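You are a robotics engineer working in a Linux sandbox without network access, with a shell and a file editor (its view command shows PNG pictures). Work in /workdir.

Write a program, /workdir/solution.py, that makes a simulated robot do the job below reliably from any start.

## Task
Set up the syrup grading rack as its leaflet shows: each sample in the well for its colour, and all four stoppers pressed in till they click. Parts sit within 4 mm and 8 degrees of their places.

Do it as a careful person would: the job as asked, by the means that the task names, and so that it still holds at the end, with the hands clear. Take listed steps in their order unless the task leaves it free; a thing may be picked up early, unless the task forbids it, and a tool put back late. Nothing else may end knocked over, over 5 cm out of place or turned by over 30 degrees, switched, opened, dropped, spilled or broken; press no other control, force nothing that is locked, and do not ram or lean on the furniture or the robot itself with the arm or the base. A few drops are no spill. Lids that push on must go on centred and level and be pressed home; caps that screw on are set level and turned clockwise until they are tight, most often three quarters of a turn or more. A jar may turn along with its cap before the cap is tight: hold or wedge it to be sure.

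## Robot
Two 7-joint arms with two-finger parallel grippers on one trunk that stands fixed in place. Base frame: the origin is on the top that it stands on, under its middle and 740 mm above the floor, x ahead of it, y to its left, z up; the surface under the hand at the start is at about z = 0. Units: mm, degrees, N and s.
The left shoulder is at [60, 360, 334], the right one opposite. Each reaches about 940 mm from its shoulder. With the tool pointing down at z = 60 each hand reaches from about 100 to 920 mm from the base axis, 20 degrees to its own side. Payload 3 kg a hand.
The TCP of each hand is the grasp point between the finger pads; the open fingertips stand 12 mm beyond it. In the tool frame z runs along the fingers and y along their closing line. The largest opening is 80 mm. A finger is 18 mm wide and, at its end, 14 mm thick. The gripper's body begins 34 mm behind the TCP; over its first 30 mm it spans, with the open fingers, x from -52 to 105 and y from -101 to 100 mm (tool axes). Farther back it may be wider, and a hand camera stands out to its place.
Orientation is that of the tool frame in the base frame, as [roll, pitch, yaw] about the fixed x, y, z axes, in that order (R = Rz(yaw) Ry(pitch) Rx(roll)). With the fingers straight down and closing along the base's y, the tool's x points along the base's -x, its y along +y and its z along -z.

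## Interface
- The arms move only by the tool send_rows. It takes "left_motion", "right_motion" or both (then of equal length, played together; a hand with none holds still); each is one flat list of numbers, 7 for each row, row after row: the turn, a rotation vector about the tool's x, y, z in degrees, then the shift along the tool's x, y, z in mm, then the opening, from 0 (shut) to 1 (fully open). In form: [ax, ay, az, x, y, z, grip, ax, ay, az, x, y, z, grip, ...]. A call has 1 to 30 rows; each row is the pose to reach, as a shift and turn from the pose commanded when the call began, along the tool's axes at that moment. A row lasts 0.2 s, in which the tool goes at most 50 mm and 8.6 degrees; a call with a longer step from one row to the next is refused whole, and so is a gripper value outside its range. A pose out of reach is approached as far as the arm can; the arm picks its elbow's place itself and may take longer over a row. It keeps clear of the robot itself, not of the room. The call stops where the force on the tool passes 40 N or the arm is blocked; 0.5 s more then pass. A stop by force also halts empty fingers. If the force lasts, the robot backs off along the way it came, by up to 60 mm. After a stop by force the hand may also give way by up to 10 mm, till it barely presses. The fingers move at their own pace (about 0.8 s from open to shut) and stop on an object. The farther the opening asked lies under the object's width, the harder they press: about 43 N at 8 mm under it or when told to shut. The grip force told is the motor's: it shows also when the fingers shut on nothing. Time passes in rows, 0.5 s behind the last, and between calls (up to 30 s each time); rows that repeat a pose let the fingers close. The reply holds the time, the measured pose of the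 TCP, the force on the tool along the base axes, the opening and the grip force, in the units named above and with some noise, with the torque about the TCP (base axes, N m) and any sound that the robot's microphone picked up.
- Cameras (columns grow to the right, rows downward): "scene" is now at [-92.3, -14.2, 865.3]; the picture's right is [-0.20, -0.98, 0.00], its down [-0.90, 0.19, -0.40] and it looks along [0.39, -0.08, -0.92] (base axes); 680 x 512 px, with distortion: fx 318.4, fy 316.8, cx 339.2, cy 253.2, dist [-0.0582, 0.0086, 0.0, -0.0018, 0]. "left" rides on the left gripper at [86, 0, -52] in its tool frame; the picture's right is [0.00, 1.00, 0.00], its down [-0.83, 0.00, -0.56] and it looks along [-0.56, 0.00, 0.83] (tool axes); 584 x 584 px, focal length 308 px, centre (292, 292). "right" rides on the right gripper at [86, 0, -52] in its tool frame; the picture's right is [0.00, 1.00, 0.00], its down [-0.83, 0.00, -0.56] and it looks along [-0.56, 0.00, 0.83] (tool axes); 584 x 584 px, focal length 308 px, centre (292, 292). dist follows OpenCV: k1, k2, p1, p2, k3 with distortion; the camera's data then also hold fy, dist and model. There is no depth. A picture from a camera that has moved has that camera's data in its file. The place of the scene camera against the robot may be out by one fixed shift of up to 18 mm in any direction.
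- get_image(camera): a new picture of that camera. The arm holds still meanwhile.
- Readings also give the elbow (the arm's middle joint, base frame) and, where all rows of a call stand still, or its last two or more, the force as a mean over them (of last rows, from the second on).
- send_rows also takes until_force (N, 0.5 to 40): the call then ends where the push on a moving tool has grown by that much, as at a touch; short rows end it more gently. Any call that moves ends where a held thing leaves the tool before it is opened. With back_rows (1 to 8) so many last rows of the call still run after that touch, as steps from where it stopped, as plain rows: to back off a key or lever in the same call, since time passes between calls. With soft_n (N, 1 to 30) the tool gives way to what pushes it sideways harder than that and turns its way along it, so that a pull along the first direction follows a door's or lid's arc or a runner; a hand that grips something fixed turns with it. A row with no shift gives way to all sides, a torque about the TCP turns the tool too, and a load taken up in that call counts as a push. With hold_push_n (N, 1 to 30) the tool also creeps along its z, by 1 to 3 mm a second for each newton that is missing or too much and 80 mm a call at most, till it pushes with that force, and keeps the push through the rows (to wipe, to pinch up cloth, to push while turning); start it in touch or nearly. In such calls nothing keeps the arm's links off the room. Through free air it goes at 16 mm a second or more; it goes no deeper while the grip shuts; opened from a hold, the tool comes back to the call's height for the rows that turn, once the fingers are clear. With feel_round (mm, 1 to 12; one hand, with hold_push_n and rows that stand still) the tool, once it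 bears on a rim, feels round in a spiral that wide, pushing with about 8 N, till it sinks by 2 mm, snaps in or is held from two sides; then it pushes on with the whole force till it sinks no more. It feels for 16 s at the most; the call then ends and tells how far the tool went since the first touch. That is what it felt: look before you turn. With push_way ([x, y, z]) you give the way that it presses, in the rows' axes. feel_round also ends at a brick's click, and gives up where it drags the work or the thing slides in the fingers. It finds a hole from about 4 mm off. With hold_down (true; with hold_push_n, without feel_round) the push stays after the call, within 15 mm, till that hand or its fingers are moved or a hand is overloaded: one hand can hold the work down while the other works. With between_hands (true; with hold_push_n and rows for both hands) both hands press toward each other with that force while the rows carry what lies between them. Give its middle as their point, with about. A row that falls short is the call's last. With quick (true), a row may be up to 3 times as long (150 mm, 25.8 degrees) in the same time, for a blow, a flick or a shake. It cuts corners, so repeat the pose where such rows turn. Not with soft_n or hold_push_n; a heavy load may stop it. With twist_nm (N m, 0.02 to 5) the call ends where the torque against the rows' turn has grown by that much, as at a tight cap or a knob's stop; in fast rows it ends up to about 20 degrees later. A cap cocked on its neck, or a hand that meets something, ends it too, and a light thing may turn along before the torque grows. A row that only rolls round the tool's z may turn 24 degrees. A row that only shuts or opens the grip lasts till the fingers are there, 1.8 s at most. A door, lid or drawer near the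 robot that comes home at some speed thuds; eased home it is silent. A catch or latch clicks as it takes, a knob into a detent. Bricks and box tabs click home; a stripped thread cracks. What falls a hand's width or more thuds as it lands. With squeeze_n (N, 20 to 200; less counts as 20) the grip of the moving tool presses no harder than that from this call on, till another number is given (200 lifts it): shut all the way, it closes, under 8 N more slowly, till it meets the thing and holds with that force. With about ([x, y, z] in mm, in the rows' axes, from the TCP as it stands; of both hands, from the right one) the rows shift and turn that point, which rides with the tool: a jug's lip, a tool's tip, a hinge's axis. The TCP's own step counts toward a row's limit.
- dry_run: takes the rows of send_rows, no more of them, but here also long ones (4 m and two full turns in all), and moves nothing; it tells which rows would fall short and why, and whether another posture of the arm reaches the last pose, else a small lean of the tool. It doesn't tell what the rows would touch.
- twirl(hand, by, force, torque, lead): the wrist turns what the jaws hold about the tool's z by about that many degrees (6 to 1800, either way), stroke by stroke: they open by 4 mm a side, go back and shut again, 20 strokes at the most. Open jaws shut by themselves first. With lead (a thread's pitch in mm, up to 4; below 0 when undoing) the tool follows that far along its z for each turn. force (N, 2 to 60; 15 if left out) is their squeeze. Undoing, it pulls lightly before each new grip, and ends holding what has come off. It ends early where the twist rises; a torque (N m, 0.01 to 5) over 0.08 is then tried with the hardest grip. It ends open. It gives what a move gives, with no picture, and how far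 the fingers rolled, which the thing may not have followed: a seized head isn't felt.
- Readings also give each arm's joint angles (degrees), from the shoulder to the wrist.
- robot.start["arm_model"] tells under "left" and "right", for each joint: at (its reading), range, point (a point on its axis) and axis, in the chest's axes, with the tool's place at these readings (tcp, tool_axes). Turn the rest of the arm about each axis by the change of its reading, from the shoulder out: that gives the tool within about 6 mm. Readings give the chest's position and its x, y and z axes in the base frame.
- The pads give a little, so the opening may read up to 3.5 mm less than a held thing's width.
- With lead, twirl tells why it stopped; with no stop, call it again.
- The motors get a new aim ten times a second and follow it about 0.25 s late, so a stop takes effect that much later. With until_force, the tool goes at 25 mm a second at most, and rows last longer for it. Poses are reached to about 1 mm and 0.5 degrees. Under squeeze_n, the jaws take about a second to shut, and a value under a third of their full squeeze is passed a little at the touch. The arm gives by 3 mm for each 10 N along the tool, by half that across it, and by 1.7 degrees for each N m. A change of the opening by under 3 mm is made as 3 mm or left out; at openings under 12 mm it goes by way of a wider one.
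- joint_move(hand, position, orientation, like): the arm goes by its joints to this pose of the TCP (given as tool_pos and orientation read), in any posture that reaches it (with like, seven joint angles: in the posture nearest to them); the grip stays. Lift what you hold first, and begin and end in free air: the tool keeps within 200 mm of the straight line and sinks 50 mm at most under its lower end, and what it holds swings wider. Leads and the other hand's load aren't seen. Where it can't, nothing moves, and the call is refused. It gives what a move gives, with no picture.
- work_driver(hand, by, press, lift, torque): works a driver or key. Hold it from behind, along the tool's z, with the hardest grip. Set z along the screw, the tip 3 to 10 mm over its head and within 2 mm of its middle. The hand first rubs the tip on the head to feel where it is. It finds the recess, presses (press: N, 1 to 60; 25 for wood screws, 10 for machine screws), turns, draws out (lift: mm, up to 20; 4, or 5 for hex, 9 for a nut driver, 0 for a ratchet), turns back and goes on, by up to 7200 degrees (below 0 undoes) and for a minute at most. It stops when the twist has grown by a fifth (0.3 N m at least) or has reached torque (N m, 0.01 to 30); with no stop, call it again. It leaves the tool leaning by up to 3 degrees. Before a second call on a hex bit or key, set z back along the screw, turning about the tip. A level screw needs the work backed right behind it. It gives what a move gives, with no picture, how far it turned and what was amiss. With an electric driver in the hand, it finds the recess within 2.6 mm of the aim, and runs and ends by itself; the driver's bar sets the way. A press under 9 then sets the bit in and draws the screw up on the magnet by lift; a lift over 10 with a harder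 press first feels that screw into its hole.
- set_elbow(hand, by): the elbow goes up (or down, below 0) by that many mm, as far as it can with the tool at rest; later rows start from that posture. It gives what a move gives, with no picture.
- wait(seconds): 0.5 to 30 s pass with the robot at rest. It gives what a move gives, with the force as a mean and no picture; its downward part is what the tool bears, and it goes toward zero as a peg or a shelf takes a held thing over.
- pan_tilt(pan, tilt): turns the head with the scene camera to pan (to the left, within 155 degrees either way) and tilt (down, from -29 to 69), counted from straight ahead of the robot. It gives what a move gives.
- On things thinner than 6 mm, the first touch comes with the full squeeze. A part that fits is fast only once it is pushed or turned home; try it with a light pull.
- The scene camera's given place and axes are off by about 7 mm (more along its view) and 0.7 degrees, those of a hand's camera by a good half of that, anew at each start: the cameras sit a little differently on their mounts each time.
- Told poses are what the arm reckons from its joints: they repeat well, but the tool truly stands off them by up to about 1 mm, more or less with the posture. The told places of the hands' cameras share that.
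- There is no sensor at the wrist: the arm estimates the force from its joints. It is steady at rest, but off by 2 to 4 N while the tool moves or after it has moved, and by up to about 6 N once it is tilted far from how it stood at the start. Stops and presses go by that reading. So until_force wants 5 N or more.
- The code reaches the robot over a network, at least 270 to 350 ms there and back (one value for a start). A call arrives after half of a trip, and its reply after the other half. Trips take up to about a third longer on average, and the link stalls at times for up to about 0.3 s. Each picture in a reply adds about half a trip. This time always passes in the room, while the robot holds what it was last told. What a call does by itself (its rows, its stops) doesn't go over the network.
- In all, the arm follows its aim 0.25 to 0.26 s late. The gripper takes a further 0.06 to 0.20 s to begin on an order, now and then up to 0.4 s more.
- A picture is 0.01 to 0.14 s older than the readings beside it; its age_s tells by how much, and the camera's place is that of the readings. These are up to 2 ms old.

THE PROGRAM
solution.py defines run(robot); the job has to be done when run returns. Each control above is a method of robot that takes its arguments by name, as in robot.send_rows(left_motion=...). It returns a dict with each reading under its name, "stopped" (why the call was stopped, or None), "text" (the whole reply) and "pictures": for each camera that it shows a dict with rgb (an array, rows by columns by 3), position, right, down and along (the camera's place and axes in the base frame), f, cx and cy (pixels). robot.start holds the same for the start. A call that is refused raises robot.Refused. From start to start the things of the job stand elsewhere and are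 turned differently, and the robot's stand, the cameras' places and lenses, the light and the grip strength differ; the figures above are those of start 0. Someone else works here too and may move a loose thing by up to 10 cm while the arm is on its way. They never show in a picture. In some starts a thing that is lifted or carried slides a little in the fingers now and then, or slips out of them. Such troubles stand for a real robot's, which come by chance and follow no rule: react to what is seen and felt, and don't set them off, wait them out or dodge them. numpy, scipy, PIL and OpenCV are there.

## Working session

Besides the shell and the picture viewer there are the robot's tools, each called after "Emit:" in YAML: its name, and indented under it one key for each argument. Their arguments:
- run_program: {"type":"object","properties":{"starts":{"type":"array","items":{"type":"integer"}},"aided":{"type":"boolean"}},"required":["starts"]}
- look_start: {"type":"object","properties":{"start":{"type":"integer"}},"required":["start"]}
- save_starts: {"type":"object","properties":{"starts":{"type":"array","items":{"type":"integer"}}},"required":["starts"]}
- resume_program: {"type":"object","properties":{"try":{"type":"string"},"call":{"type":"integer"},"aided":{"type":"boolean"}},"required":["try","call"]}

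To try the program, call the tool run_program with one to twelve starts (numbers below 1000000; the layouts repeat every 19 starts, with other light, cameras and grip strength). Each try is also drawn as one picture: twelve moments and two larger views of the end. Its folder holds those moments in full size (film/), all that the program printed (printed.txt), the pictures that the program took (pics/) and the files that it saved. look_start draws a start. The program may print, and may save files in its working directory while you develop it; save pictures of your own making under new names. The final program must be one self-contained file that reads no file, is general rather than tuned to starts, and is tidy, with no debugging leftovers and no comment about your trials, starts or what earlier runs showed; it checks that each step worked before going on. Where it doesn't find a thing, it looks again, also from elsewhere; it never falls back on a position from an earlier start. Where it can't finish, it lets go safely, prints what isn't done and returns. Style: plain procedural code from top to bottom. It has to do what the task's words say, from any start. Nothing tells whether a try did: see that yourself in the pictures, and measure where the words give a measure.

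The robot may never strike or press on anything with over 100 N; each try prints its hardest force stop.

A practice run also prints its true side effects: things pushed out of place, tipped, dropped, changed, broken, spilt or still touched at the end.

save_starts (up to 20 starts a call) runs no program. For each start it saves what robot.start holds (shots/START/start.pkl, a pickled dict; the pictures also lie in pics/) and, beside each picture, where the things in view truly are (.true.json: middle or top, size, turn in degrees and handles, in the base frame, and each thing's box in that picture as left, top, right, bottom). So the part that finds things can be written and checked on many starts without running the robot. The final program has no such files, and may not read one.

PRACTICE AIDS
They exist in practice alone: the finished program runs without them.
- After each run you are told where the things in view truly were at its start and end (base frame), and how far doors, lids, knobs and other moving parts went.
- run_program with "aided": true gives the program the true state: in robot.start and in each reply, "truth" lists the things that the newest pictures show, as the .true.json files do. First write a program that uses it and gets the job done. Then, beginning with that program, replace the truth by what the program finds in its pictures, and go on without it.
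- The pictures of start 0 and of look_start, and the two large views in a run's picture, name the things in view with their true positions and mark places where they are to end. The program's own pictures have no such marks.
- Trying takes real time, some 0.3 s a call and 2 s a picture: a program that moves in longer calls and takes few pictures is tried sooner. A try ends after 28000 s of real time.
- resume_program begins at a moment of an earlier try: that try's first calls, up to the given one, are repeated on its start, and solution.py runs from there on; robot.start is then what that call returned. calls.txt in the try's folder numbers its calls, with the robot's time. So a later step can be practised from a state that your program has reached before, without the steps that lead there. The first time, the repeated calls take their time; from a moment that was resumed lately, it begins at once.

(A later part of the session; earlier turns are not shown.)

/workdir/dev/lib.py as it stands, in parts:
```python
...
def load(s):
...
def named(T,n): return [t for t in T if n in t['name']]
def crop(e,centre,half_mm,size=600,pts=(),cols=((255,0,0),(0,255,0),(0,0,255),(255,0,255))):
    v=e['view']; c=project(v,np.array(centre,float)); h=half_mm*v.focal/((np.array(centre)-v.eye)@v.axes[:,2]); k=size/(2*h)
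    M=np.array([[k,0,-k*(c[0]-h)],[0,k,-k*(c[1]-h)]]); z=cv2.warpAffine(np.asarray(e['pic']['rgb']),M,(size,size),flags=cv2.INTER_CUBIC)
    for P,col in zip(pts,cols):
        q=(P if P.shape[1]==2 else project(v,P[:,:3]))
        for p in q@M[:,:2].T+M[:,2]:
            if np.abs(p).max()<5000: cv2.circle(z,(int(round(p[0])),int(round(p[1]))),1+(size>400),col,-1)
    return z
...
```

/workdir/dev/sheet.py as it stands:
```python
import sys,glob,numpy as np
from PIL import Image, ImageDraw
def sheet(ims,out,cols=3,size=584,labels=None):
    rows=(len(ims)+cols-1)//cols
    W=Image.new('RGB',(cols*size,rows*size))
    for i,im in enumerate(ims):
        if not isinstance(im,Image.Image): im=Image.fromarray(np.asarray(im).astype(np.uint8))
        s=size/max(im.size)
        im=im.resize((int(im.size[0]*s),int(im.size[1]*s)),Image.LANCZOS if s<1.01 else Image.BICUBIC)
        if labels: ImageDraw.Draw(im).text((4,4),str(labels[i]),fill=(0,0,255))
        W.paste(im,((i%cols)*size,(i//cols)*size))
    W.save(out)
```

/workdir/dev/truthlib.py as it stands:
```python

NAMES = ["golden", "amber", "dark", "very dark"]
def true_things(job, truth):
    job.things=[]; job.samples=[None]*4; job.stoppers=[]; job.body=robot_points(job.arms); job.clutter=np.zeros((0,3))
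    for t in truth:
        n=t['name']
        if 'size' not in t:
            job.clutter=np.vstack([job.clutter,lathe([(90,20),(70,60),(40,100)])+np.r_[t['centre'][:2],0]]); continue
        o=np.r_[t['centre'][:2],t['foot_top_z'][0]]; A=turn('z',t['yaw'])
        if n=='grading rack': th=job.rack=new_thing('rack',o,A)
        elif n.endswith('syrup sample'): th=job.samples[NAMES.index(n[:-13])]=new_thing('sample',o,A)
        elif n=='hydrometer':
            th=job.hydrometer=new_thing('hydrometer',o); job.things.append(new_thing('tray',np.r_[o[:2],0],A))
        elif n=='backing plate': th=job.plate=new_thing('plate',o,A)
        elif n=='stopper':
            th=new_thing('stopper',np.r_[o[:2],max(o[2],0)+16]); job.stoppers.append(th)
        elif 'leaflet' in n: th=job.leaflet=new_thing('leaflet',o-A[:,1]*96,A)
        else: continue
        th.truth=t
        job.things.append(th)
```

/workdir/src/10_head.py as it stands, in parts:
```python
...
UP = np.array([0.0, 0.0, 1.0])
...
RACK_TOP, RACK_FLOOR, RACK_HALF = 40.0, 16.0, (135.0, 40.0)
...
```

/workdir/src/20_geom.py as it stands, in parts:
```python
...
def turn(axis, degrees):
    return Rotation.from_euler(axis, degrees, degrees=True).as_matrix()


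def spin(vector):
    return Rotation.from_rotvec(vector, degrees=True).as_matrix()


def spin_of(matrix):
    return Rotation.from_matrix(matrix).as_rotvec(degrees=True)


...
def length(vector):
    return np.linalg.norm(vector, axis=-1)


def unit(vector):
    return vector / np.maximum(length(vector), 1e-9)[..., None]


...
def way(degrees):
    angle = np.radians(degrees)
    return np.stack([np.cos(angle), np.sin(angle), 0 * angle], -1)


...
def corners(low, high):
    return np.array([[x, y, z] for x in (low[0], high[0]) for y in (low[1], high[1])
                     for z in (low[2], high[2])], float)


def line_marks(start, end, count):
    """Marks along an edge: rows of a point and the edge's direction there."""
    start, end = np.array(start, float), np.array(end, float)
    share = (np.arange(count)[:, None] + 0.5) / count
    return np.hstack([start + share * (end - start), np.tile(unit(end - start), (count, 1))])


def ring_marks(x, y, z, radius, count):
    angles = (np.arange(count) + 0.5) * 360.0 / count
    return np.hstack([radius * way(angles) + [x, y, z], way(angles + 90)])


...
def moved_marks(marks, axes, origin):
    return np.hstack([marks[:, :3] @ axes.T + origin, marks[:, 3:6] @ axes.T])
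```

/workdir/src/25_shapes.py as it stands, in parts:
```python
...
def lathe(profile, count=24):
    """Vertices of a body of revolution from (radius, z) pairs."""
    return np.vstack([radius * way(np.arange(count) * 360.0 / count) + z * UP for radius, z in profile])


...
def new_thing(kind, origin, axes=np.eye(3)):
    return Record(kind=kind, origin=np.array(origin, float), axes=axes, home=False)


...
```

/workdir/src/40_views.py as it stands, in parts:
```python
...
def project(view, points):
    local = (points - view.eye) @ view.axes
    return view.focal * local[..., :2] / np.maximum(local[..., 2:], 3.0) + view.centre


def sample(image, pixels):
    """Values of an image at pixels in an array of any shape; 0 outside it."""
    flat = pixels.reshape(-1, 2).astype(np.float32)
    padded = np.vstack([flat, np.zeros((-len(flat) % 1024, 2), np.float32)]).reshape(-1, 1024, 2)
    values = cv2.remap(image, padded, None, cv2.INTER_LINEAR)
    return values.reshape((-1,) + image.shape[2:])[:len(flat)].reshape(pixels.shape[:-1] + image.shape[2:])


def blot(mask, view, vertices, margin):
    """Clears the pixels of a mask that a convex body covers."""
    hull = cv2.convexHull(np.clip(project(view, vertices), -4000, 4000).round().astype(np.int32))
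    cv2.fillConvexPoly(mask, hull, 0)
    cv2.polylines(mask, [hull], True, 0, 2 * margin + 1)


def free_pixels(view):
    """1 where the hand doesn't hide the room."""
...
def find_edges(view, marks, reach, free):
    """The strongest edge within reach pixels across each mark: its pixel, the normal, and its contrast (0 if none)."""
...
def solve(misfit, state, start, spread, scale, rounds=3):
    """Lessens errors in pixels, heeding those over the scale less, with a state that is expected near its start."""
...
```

View /workdir/pics/a.png

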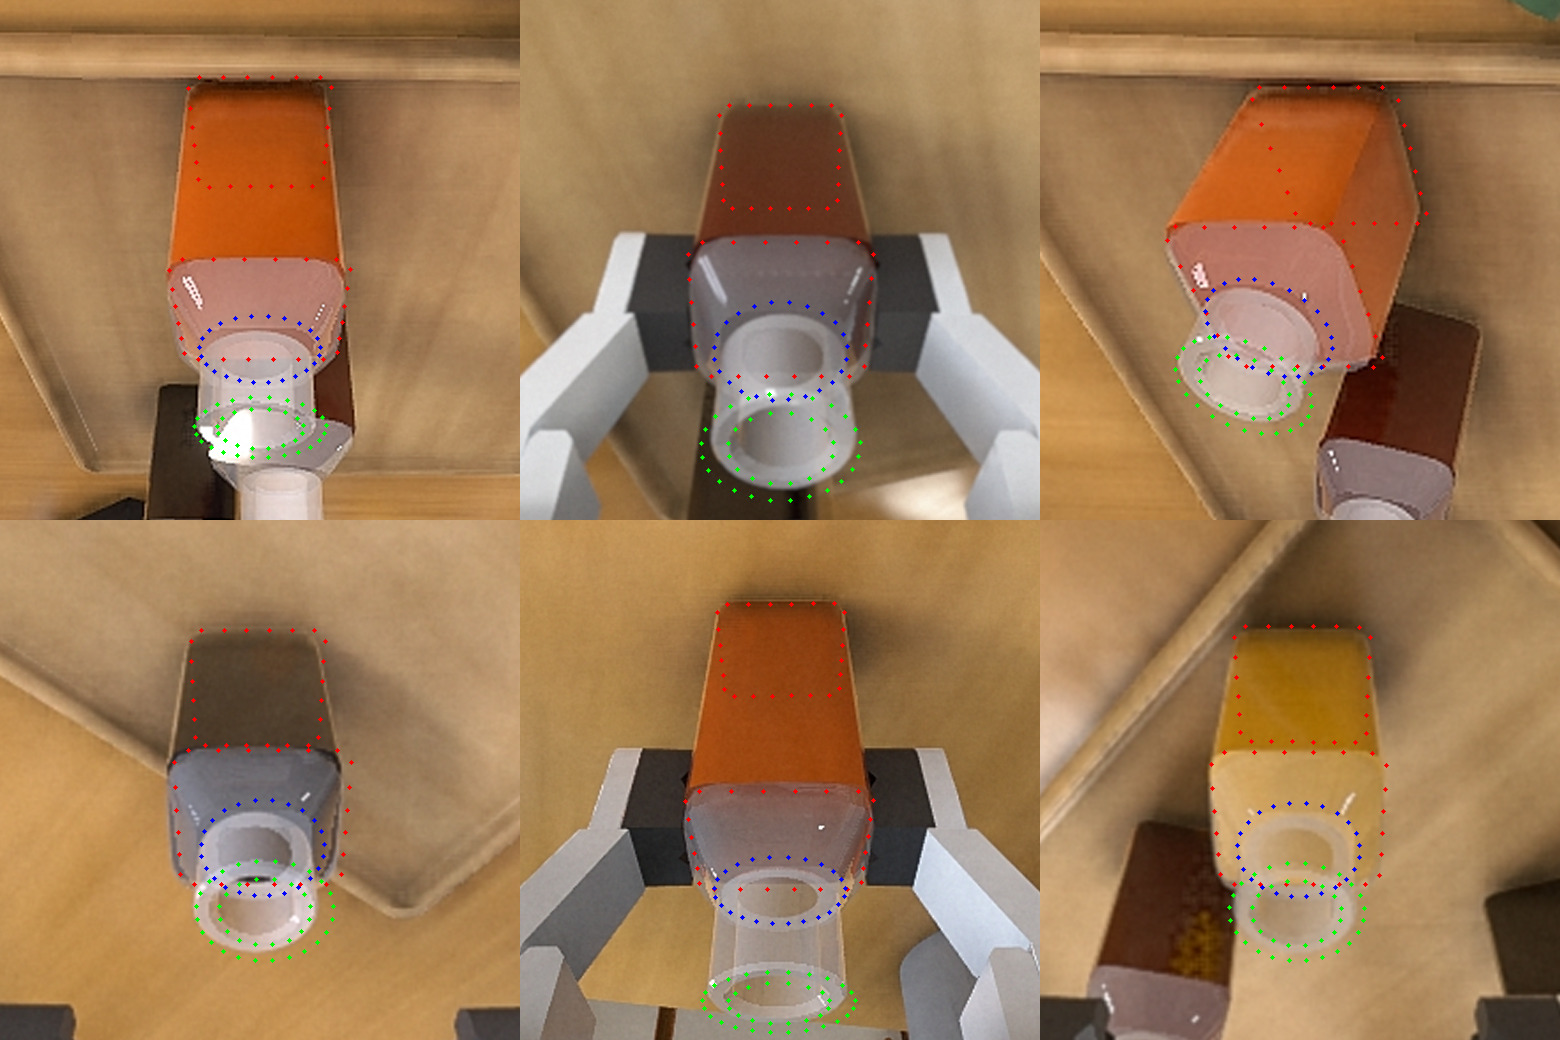

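```bash
cd /workdir/dev; cat > t.py <<'E'
from lib import *
ims=[]
def best(L,pos,n,maxd=400):
    c=[]
    for e in L:
        if 'view' not in e: continue
        v=e['view']; p=project(v,np.array(pos,float))
        if sample(free_pixels(v),p[None])[0] and any(t['name']=='stopper' and length(np.subtract(t['centre'],pos))<5 for t in e['truth']): c.append((length(v.eye-pos),e))
    return [e for d,e in sorted(c,key=lambda x:x[0])[:n]]
for s,pos,n in ((24,[202,-237,10],4),(13,[209,-187,11],4),(35,[471,-341,15],3),(16,[471,-341,15],1),(20,[132,-199,12],4)):
    job,L,T=load(s)
    for e in best(L,pos,n): ims.append(crop(e,pos,30,380))
sheet(ims,'../pics/a.png',4,380)
E
python3 t.py
```

```text
(no output)
```

View /workdir/pics/a.png

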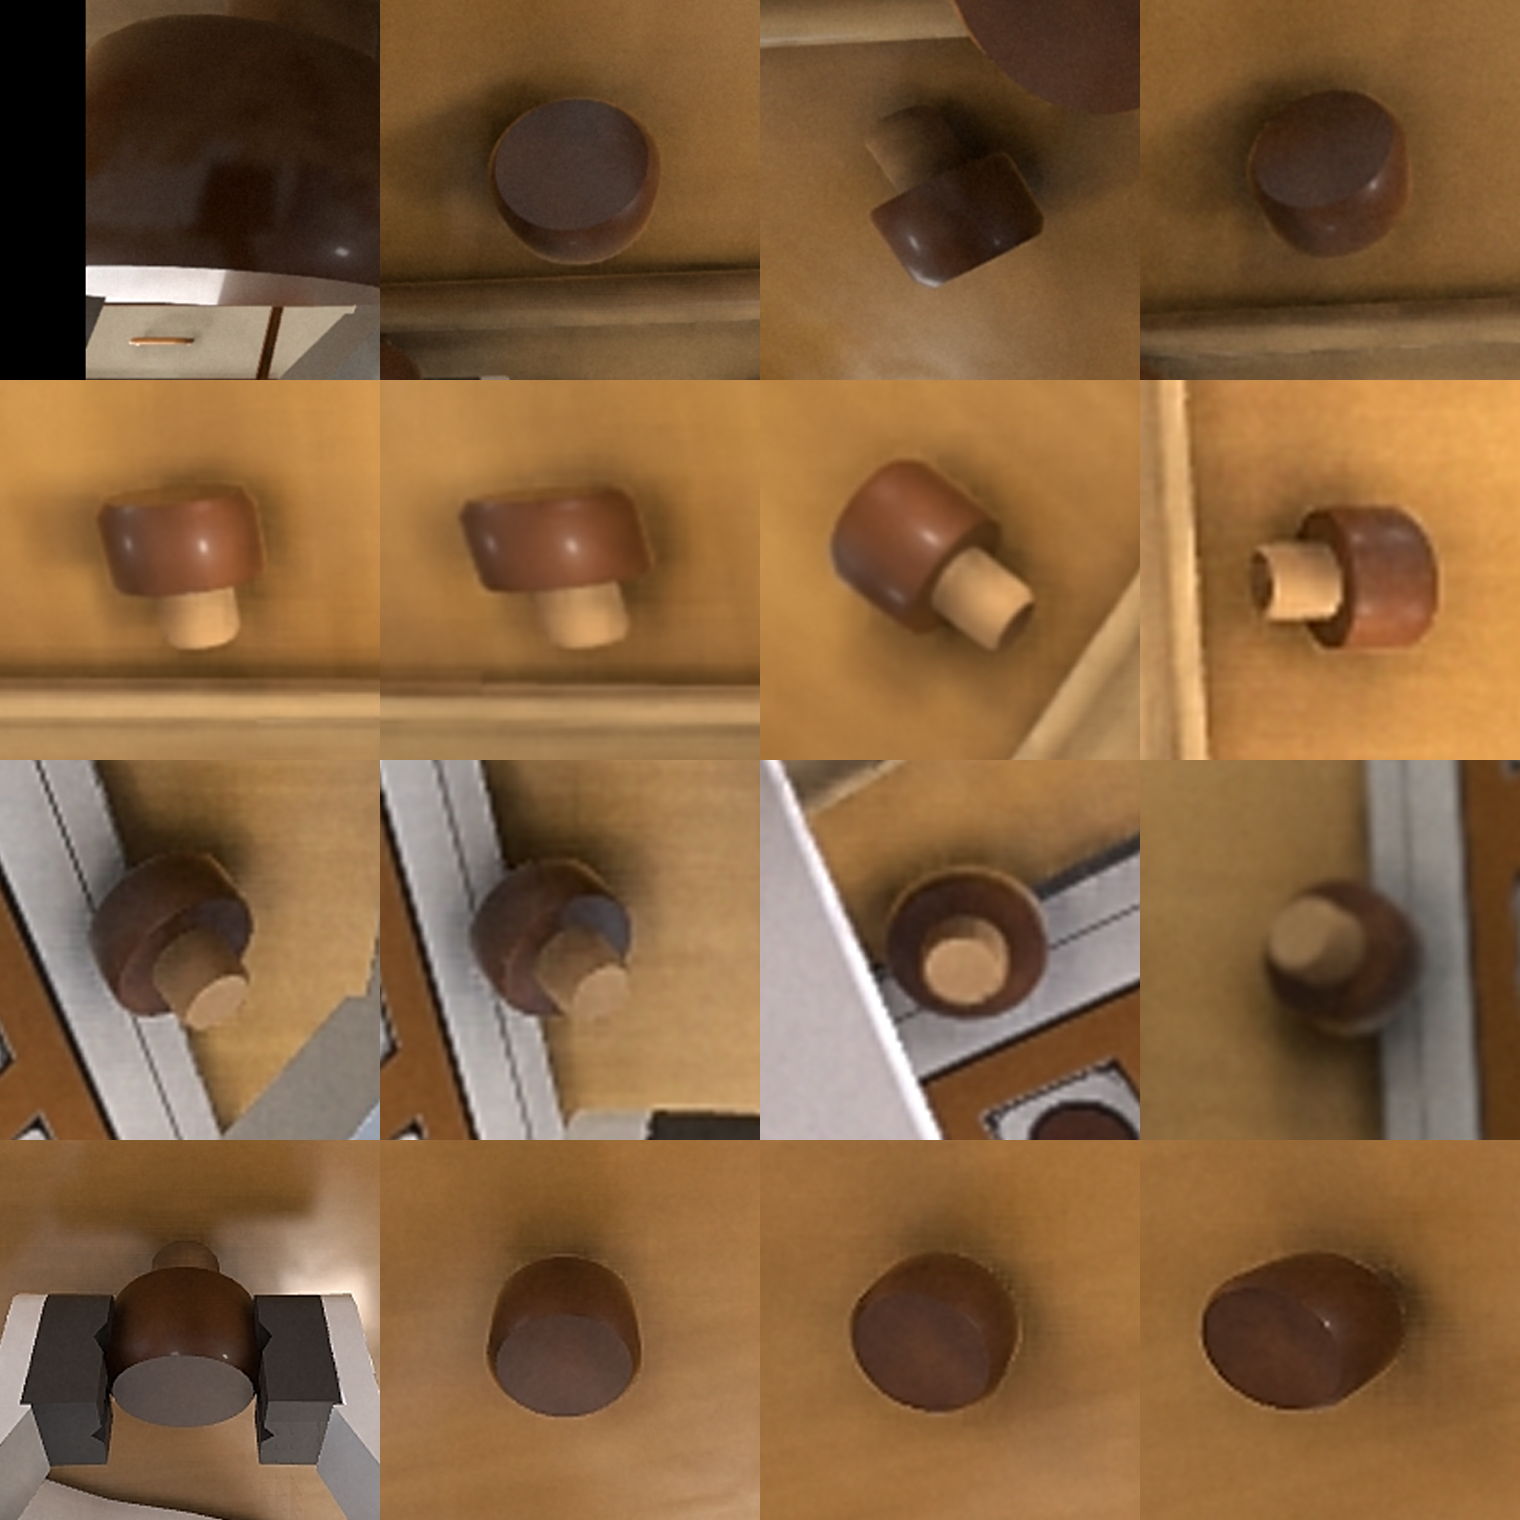

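```bash
cd /workdir; cat > src/45_fit.py <<'E'

# ---------------------------------------------------------------- fitting shapes to pictures

def facing(marks, normal):
    return np.hstack([marks, np.tile(normal, (len(marks), 1))])


def sample_shape():
    square = np.vstack([10.8 * 2 ** 0.5 * way(45.0 + angle) + 4 * way(angle + np.linspace(0, 90, 5))
                        for angle in (0, 90, 180, 270)])
    body = np.vstack([square + 0.4 * UP, square + 49.5 * UP, lathe([(9.3, 60)])])
    shoulder = [facing(line_marks(14.8 * way(angle) - 10 * way(angle + 90) + 49.5 * UP,
                                  14.8 * way(angle) + 10 * way(angle + 90) + 49.5 * UP, 10), way(angle) + 0.1 * UP)
                for angle in (0.0, 90.0, 180.0, 270.0)]
    rings = [facing(ring_marks(0, 0, 73, radius, 24), UP) for radius in (9.3, 6.5)]
    return Record(parts=[body, lathe([(9.3, 60), (9.3, 73)])], creases=np.vstack(shoulder + rings))


def stopper_shape():
    rings = [facing(ring_marks(0, 0, z, radius, count), np.sign(z) * UP)
             for radius, z, count in ((10.2, 6.5, 20), (5.0, -16.5, 10))]
    return Record(parts=[lathe([(11.0, -6.5), (11.3, 0), (11.2, 4), (10.2, 6.5)]), lathe([(6, -6.5), (5, -16.5)], 16)],
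                  creases=np.vstack(rings))


SHAPES = {
    "sample": sample_shape(),
    "stopper": stopper_shape(),
    "hydrometer": Record(parts=[lathe([(4, 0), (8, 6), (8, 46), (4, 55)], 16), lathe([(4, 55), (4, 129), (2, 131)], 16)],
                         creases=np.zeros((0, 9))),
    "plate": Record(parts=[corners((-100, -2, 0), (100, 2, 90))], creases=np.zeros((0, 9))),
    "rack": Record(parts=[corners((-135, -40, 0), (135, 40, RACK_TOP))], creases=np.zeros((0, 9))),
    "leaflet": Record(parts=[np.array([[x, y, z] for x in (-210, 210) for y, z in ((0, 0), (123, 265))], float)],
                      creases=np.zeros((0, 9))),
}


def parts_of(thing):
    return [part @ thing.axes.T + thing.origin for part in SHAPES[thing.kind].parts]


def marks_of(view, thing):
    """The outlines and creases that a thing shows to a camera, in the thing's own frame."""
    shape, eye = SHAPES[thing.kind], (view.eye - thing.origin) @ thing.axes
    marks = [shape.creases[((eye - shape.creases[:, :3]) * shape.creases[:, 6:]).sum(1) > 0, :6]]
    nearer = []
    for part in sorted(shape.parts, key=lambda part: length(part.mean(0) - eye)):
        pixels = project(view, part @ thing.axes.T + thing.origin)
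        order = cv2.convexHull(pixels.astype(np.float32), returnPoints=False).ravel()
        sides, run = np.roll(part[order], -1, 0) - part[order], length(np.roll(pixels[order], -1, 0) - pixels[order])
        ends = np.cumsum(np.minimum(run, 800) + 1e-6)
        stops = np.linspace(0, ends[-1], int(np.clip(ends[-1] / 3, 16, 40 + ends[-1] / 10)), endpoint=False) + 1e-7
        index = np.searchsorted(ends, stops)
        share = 1 - (ends[index] - stops) / (np.minimum(run, 800) + 1e-6)[index]
        outline = np.hstack([part[order][index] + share[:, None] * sides[index], unit(sides[index])])
        for hull in nearer:
            shown = project(view, outline[:, :3] @ thing.axes.T + thing.origin)
            outline = outline[[cv2.pointPolygonTest(hull, tuple(pixel), True) < -1 for pixel in shown.tolist()]]
        marks.append(outline)
        nearer.append(pixels[order].astype(np.float32))
    return np.vstack(marks)


def unhidden(view, thing, others):
    """1 where neither the hand nor other things hide a thing."""
    free = free_pixels(view).copy()
    middle = np.vstack(parts_of(thing)).mean(0)
    for other in others:
        for part in parts_of(other) if other is not thing and other.kind in SHAPES else []:
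            sight = unit(middle - view.eye)
            nearest = part[length(np.cross(part - view.eye, sight)).argmin()]
            if ((part - view.eye) @ view.axes[:, 2]).min() > 5 and (nearest - middle) @ sight < 0 \
                    and part[:, 2].max() > middle[2]:
                blot(free, view, part, 2)
    return free


def fit(thing, views, spread, reaches, others=(), frame=np.eye(3)):
    """A copy of a thing, moved so that its edges meet those in the pictures.

    The spread tells how far it may be off: shifts and turns along the frame's axes. The reaches are in mm.
    The copy's support is the share of its edges that each picture confirms, its count how many it could.
    """
    found, state, spread = Record(**vars(thing)), np.zeros(6), np.array(spread, float)
    masks = [unhidden(view, thing, others) for view in views]

    def pose(state):
        return spin(frame @ state[3:]) @ thing.axes, thing.origin + frame @ state[:3]

    def errors_in(edge, axes, origin):
        return ((project(edge.view, edge.points @ axes.T + origin) - edge.pixels) * edge.normals).sum(1)

    def misfit(state):
        return np.concatenate([errors_in(edge, *pose(state)) * edge.weights for edge in edges])

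    for reach in (*reaches, 0.0):
        edges = []
        for view, free in zip(views, masks):
            marks = marks_of(view, found)
            pixels_per_mm = view.focal / length(found.origin - view.eye)
            pixels, normals, contrast, visible = find_edges(view, moved_marks(marks, found.axes, found.origin),
                                                            max(2.0, round(reach * pixels_per_mm)), free)
            edges.append(Record(view=view, points=marks[visible, :3], pixels=pixels[visible], normals=normals[visible],
                                weights=np.clip(contrast[visible] - 0.25, 0, 1), slack=0.8 + 0.25 * pixels_per_mm))
        if reach:
            state = solve(misfit, state, np.zeros(6), spread, 0.5 + reach * 0.4, 2)
            found.axes, found.origin = pose(state)
    agreed = [edge.weights * np.exp(-(errors_in(edge, *pose(state)) / edge.slack) ** 2) for edge in edges]
    found.count = np.array([len(values) for values in agreed])
    found.support = np.array([values.sum() for values in agreed]) / np.maximum(found.count, 1)
    found.score = (found.support @ found.count) / (found.count.sum() + 10)
    return found
E
cd dev; cat >> lib.py <<'E'
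def thing_of(t):
    n=t['name']; o=np.r_[t['centre'][:2],t['foot_top_z'][0]]
    k='sample' if 'syrup sample' in n else {'stopper':'stopper','hydrometer':'hydrometer','backing plate':'plate','grading rack':'rack'}[n]
    return new_thing(k,o+16.5*UP*(k=='stopper'),turn('z',t['yaw']))
def overlay(e,th,half,size=380):
    v=e['view']; m=moved_marks(marks_of(v,th),th.axes,th.origin)
    return crop(e,np.vstack(parts_of(th)).mean(0),half,size,[m],[(0,255,0)])
E
cat > t.py <<'E'
from lib import *
np.set_printoptions(precision=2)
ims=[]; R={}
for s in (0,19,31,35,20,26,24):
    job,L,T=load(s)
    for i,e in enumerate(L):
        if e['tag'][0]=='B' and L[i-1]['tag'][0]=='A' and e['tag'][2]['tilt']<5:
            th=thing_of(e['tag'][2]); t0=time.time(); t=e['tag'][2]
            others=[thing_of(o) for o in e['truth'] if 'size' in o and 'tray' not in o['name'] and 'leaflet' not in o['name'] and length(np.subtract(o['centre'],t['centre']))>3]
            f=fit(th,[L[i-1]['view'],e['view']],[3,3,3,2,2,5],(3,2,1,1),others)
            R.setdefault(th.kind,[]).append(np.r_[f.origin-th.origin,spin_of(f.axes@th.axes.T),f.support,time.time()-t0])
            if s in(20,35) and th.kind in('hydrometer','plate'): ims+=[overlay(x,f,75 if th.kind=='hydrometer' else 130,480) for x in (L[i-1],e)]
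for k in R: print(k,len(R[k]),'\n mean',np.mean(R[k],0),'\n std',np.std(R[k],0),'\n min',np.min(R[k],0),'\n max',np.max(R[k],0))
sheet(ims,'../pics/a.png',3,480)
E
OMP_NUM_THREADS=1 python3 t.py
```

```text
sample 28 
 mean [-0.05  0.03  0.23 -0.16  0.2  -0.37  0.64  0.65  0.01] 
 std [1.04 0.76 0.49 0.6  0.49 0.87 0.05 0.07 0.  ] 
 min [-2.88 -1.66 -0.96 -1.26 -1.22 -2.13  0.5   0.43  0.01] 
 max [1.61 1.54 1.03 1.18 1.02 0.77 0.72 0.74 0.02]
stopper 20 
 mean [-0.2   0.16  0.28 -0.04  0.54  0.61  0.69  0.78  0.01] 
 std [0.67 0.75 1.03 1.1  1.01 1.46 0.18 0.06 0.  ] 
 min [-1.59 -1.37 -1.11 -2.05 -1.02 -2.26  0.    0.65  0.01] 
 max [1.03 1.94 3.44 2.24 3.67 3.13 0.82 0.92 0.01]
hydrometer 6 
 mean [ 0.12 -0.3  -0.03 -0.15 -0.01  0.72  0.55  0.53  0.01] 
 std [0.68 1.34 1.01 0.36 0.13 4.05 0.03 0.05 0.  ] 
 min [-0.66 -2.43 -2.08 -0.73 -0.16 -3.66  0.51  0.47  0.01] 
 max [1.23 1.15 0.94 0.41 0.22 9.2  0.61 0.62 0.01]
plate 6 
 mean [ 0.49  0.53 -0.23  0.3  -0.3  -0.12  0.85  0.86  0.01] 
 std [1.41 0.65 0.55 0.15 0.86 0.22 0.03 0.13 0.  ] 
 min [-1.89 -0.64 -0.81  0.17 -2.18 -0.49  0.81  0.6   0.01] 
 max [2.86 1.41 0.68 0.56 0.3  0.11 0.89 0.95 0.01]
```

View /workdir/pics/a.png

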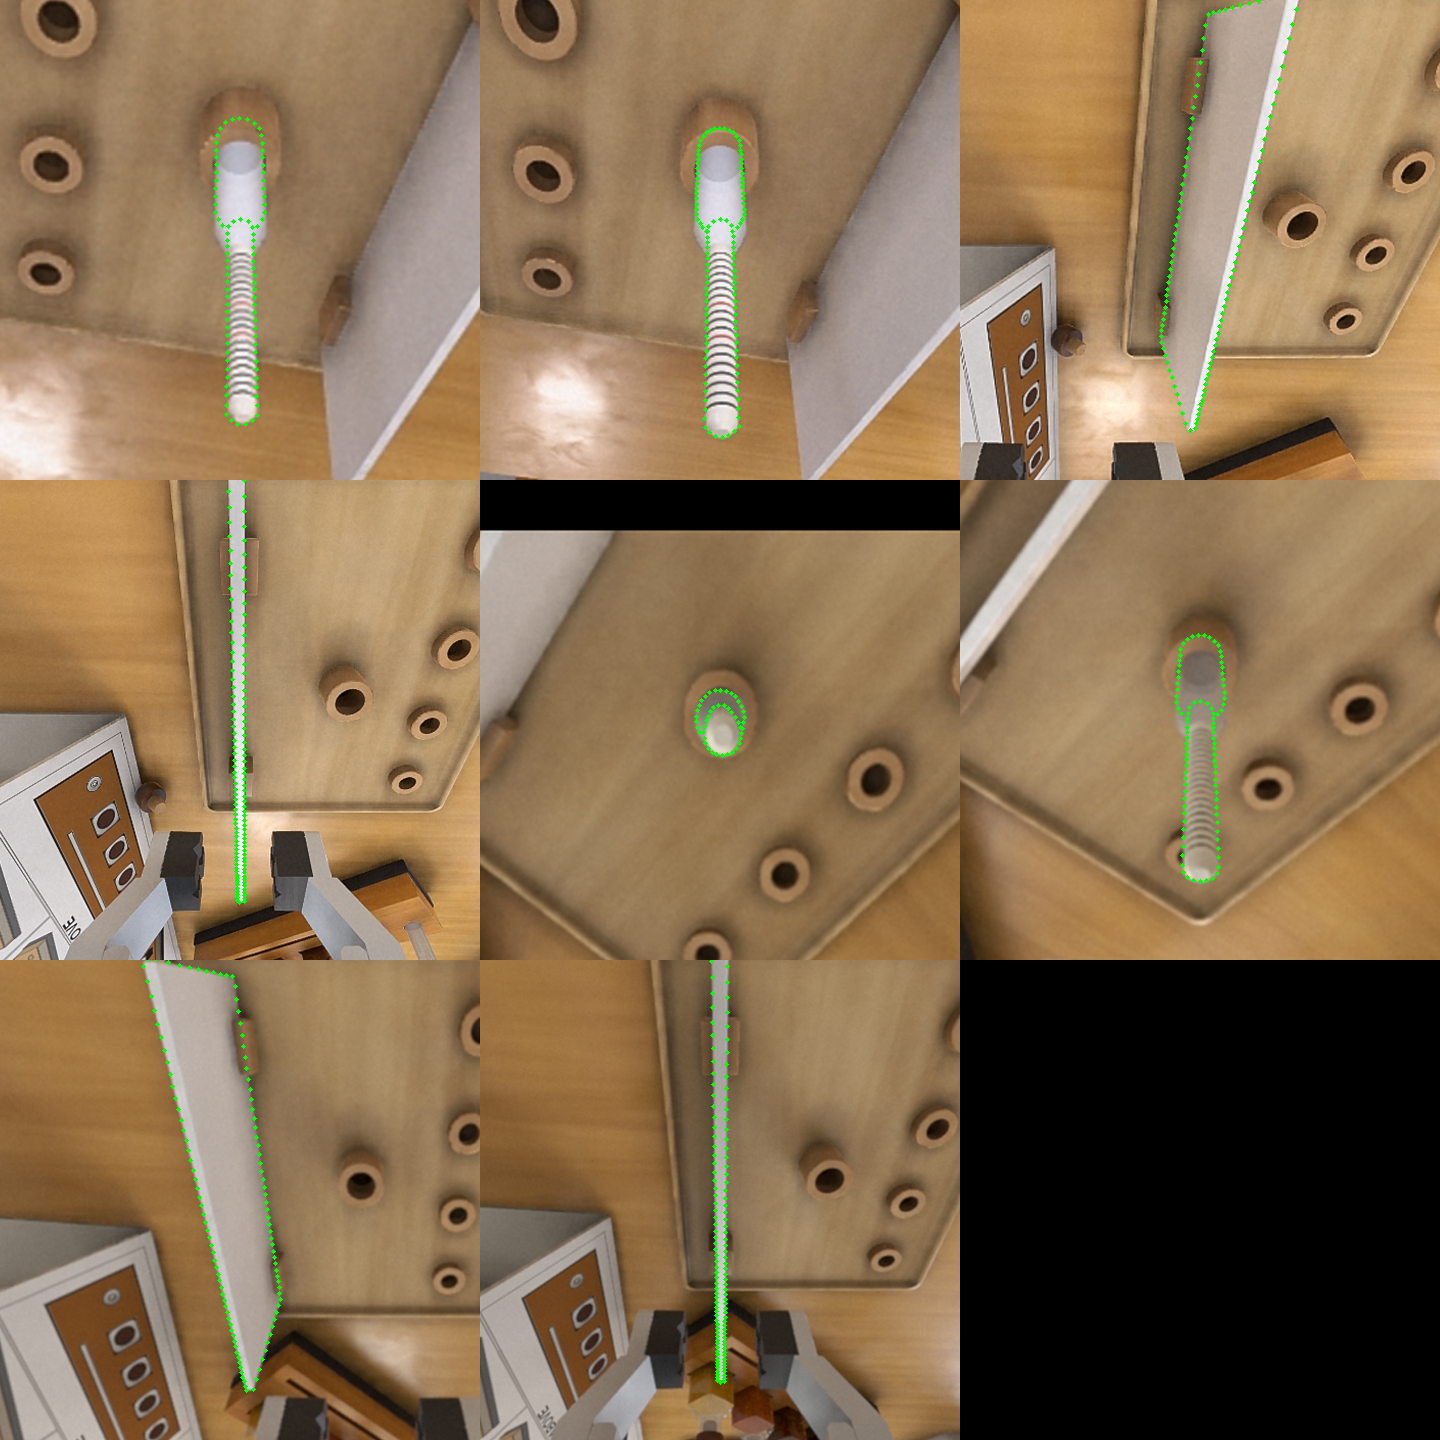

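```bash
cd /workdir/dev; cat > t.py <<'E'
from lib import *
np.set_printoptions(precision=2)
D={}
for s in (0,19,31,35,20,26,24):
    job,L,T=load(s)
    for i,e in enumerate(L):
        if e['tag'][0]=='B' and L[i-1]['tag'][0]=='A' and e['tag'][2]['tilt']<5:
            th=thing_of(e['tag'][2]); t=e['tag'][2]
            V=[L[i-1]['view'],e['view']]
            if L[i+1]['tag'][0]=='held' and th.kind=='hydrometer': V.append(L[i+1]['view'])
            f=fit(th,V,[3,3,.5,.3,.3,5],(3,2,1,1)); D.setdefault(th.kind,[]).append((f,V))
        if e['tag'][:2]==('over','hydrometer'):
            t=named(e['truth'],'hydrometer')[0]; D['hydrometer'].append((fit(thing_of(t),[e['view']],[1,1,1,.5,.5,5],(2,1,1)),[e['view']]))
job,L,T=load(13)
def mk_sample(p):
    h,c,z0,z1,z2,ro,ri,hs=p
    square = np.vstack([(h-c) * 2 ** 0.5 * way(45.0 + angle) + c * way(angle + np.linspace(0, 90, 5)) for angle in (0, 90, 180, 270)])
    body = np.vstack([square + z0 * UP, square + z1 * UP, lathe([(ro, z2)])])
    shoulder = [facing(line_marks(hs * way(angle) - 10 * way(angle + 90) + z1 * UP, hs * way(angle) + 10 * way(angle + 90) + z1 * UP, 10), way(angle) + 0.1 * UP) for angle in (0.0, 90.0, 180.0, 270.0)]
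    rings = [facing(ring_marks(0, 0, 73, radius, 24), UP) for radius in (ro, ri)]
    return Record(parts=[body, lathe([(ro, z2), (ro, 73)])], creases=np.vstack(shoulder + rings))
def mk_st(p):
    r0,r1,r2,z2,rt,zb=p
    rings = [facing(ring_marks(0, 0, z, radius, count), np.sign(z) * UP) for radius, z, count in ((rt, 6.5, 20), (5.0, -16.5, 10))]
    return Record(parts=[lathe([(r0, zb), (r1, 0), (r2, z2), (rt, 6.5)]), lathe([(6, -6.5), (5, -16.5)], 16)],creases=np.vstack(rings))
def mk_h(p):
    rb,z1,z2,rs,z3,rt,z0,r0=p
    return Record(parts=[lathe([(r0, 0), (rb, z0), (rb, z1), (rs, z2)], 16), lathe([(rs, z2), (rs, z3), (rt, 131)], 16)],creases=np.zeros((0, 9)))
for k,mk,p,st in (('sample',mk_sample,[14.8,4,.4,49.5,60,9.3,6.5,14.8],[.3,1,.6,.6,1,.3,.3,.3]),('stopper',mk_st,[11,11.3,11.2,4,10.2,-6.5],[.3,.3,.3,.8,.3,.5]),('hydrometer',mk_h,[8,58,66,4,129,2,6,4],[.3,2,2,.3,1,.5,2,1])):
    p=np.array(p,float); st=np.array(st)
    def sc(p):
        SHAPES[k]=mk(p); return np.mean([fit(f,V,[2,2,.3,.3,.3,2],(1,)).score for f,V in D[k]])
    b=sc(p); print(k,b)
    for it in range(5):
        for i in range(len(p)):
            for d in (1,-1):
                q=p.copy(); q[i]+=d*st[i]*(1 if it<3 else .5); x=sc(q)
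                if x>b: b,p=x,q; break
    print(k,b,p)
E
OMP_NUM_THREADS=1 python3 t.py
```

```text
sample 0.6238663864507784
sample 0.6878250004103572 [14.95  5.    2.5  50.4  61.    9.6   7.1  15.1 ]
stopper 0.6972183194053696
stopper 0.7261007001254297 [10.55 11.6  11.35  3.6  10.05 -7.  ]
hydrometer 0.5848906193594545
hydrometer 0.6644359929815454 [  8.   59.   68.    3.7 129.    2.   10.    6.5]
```

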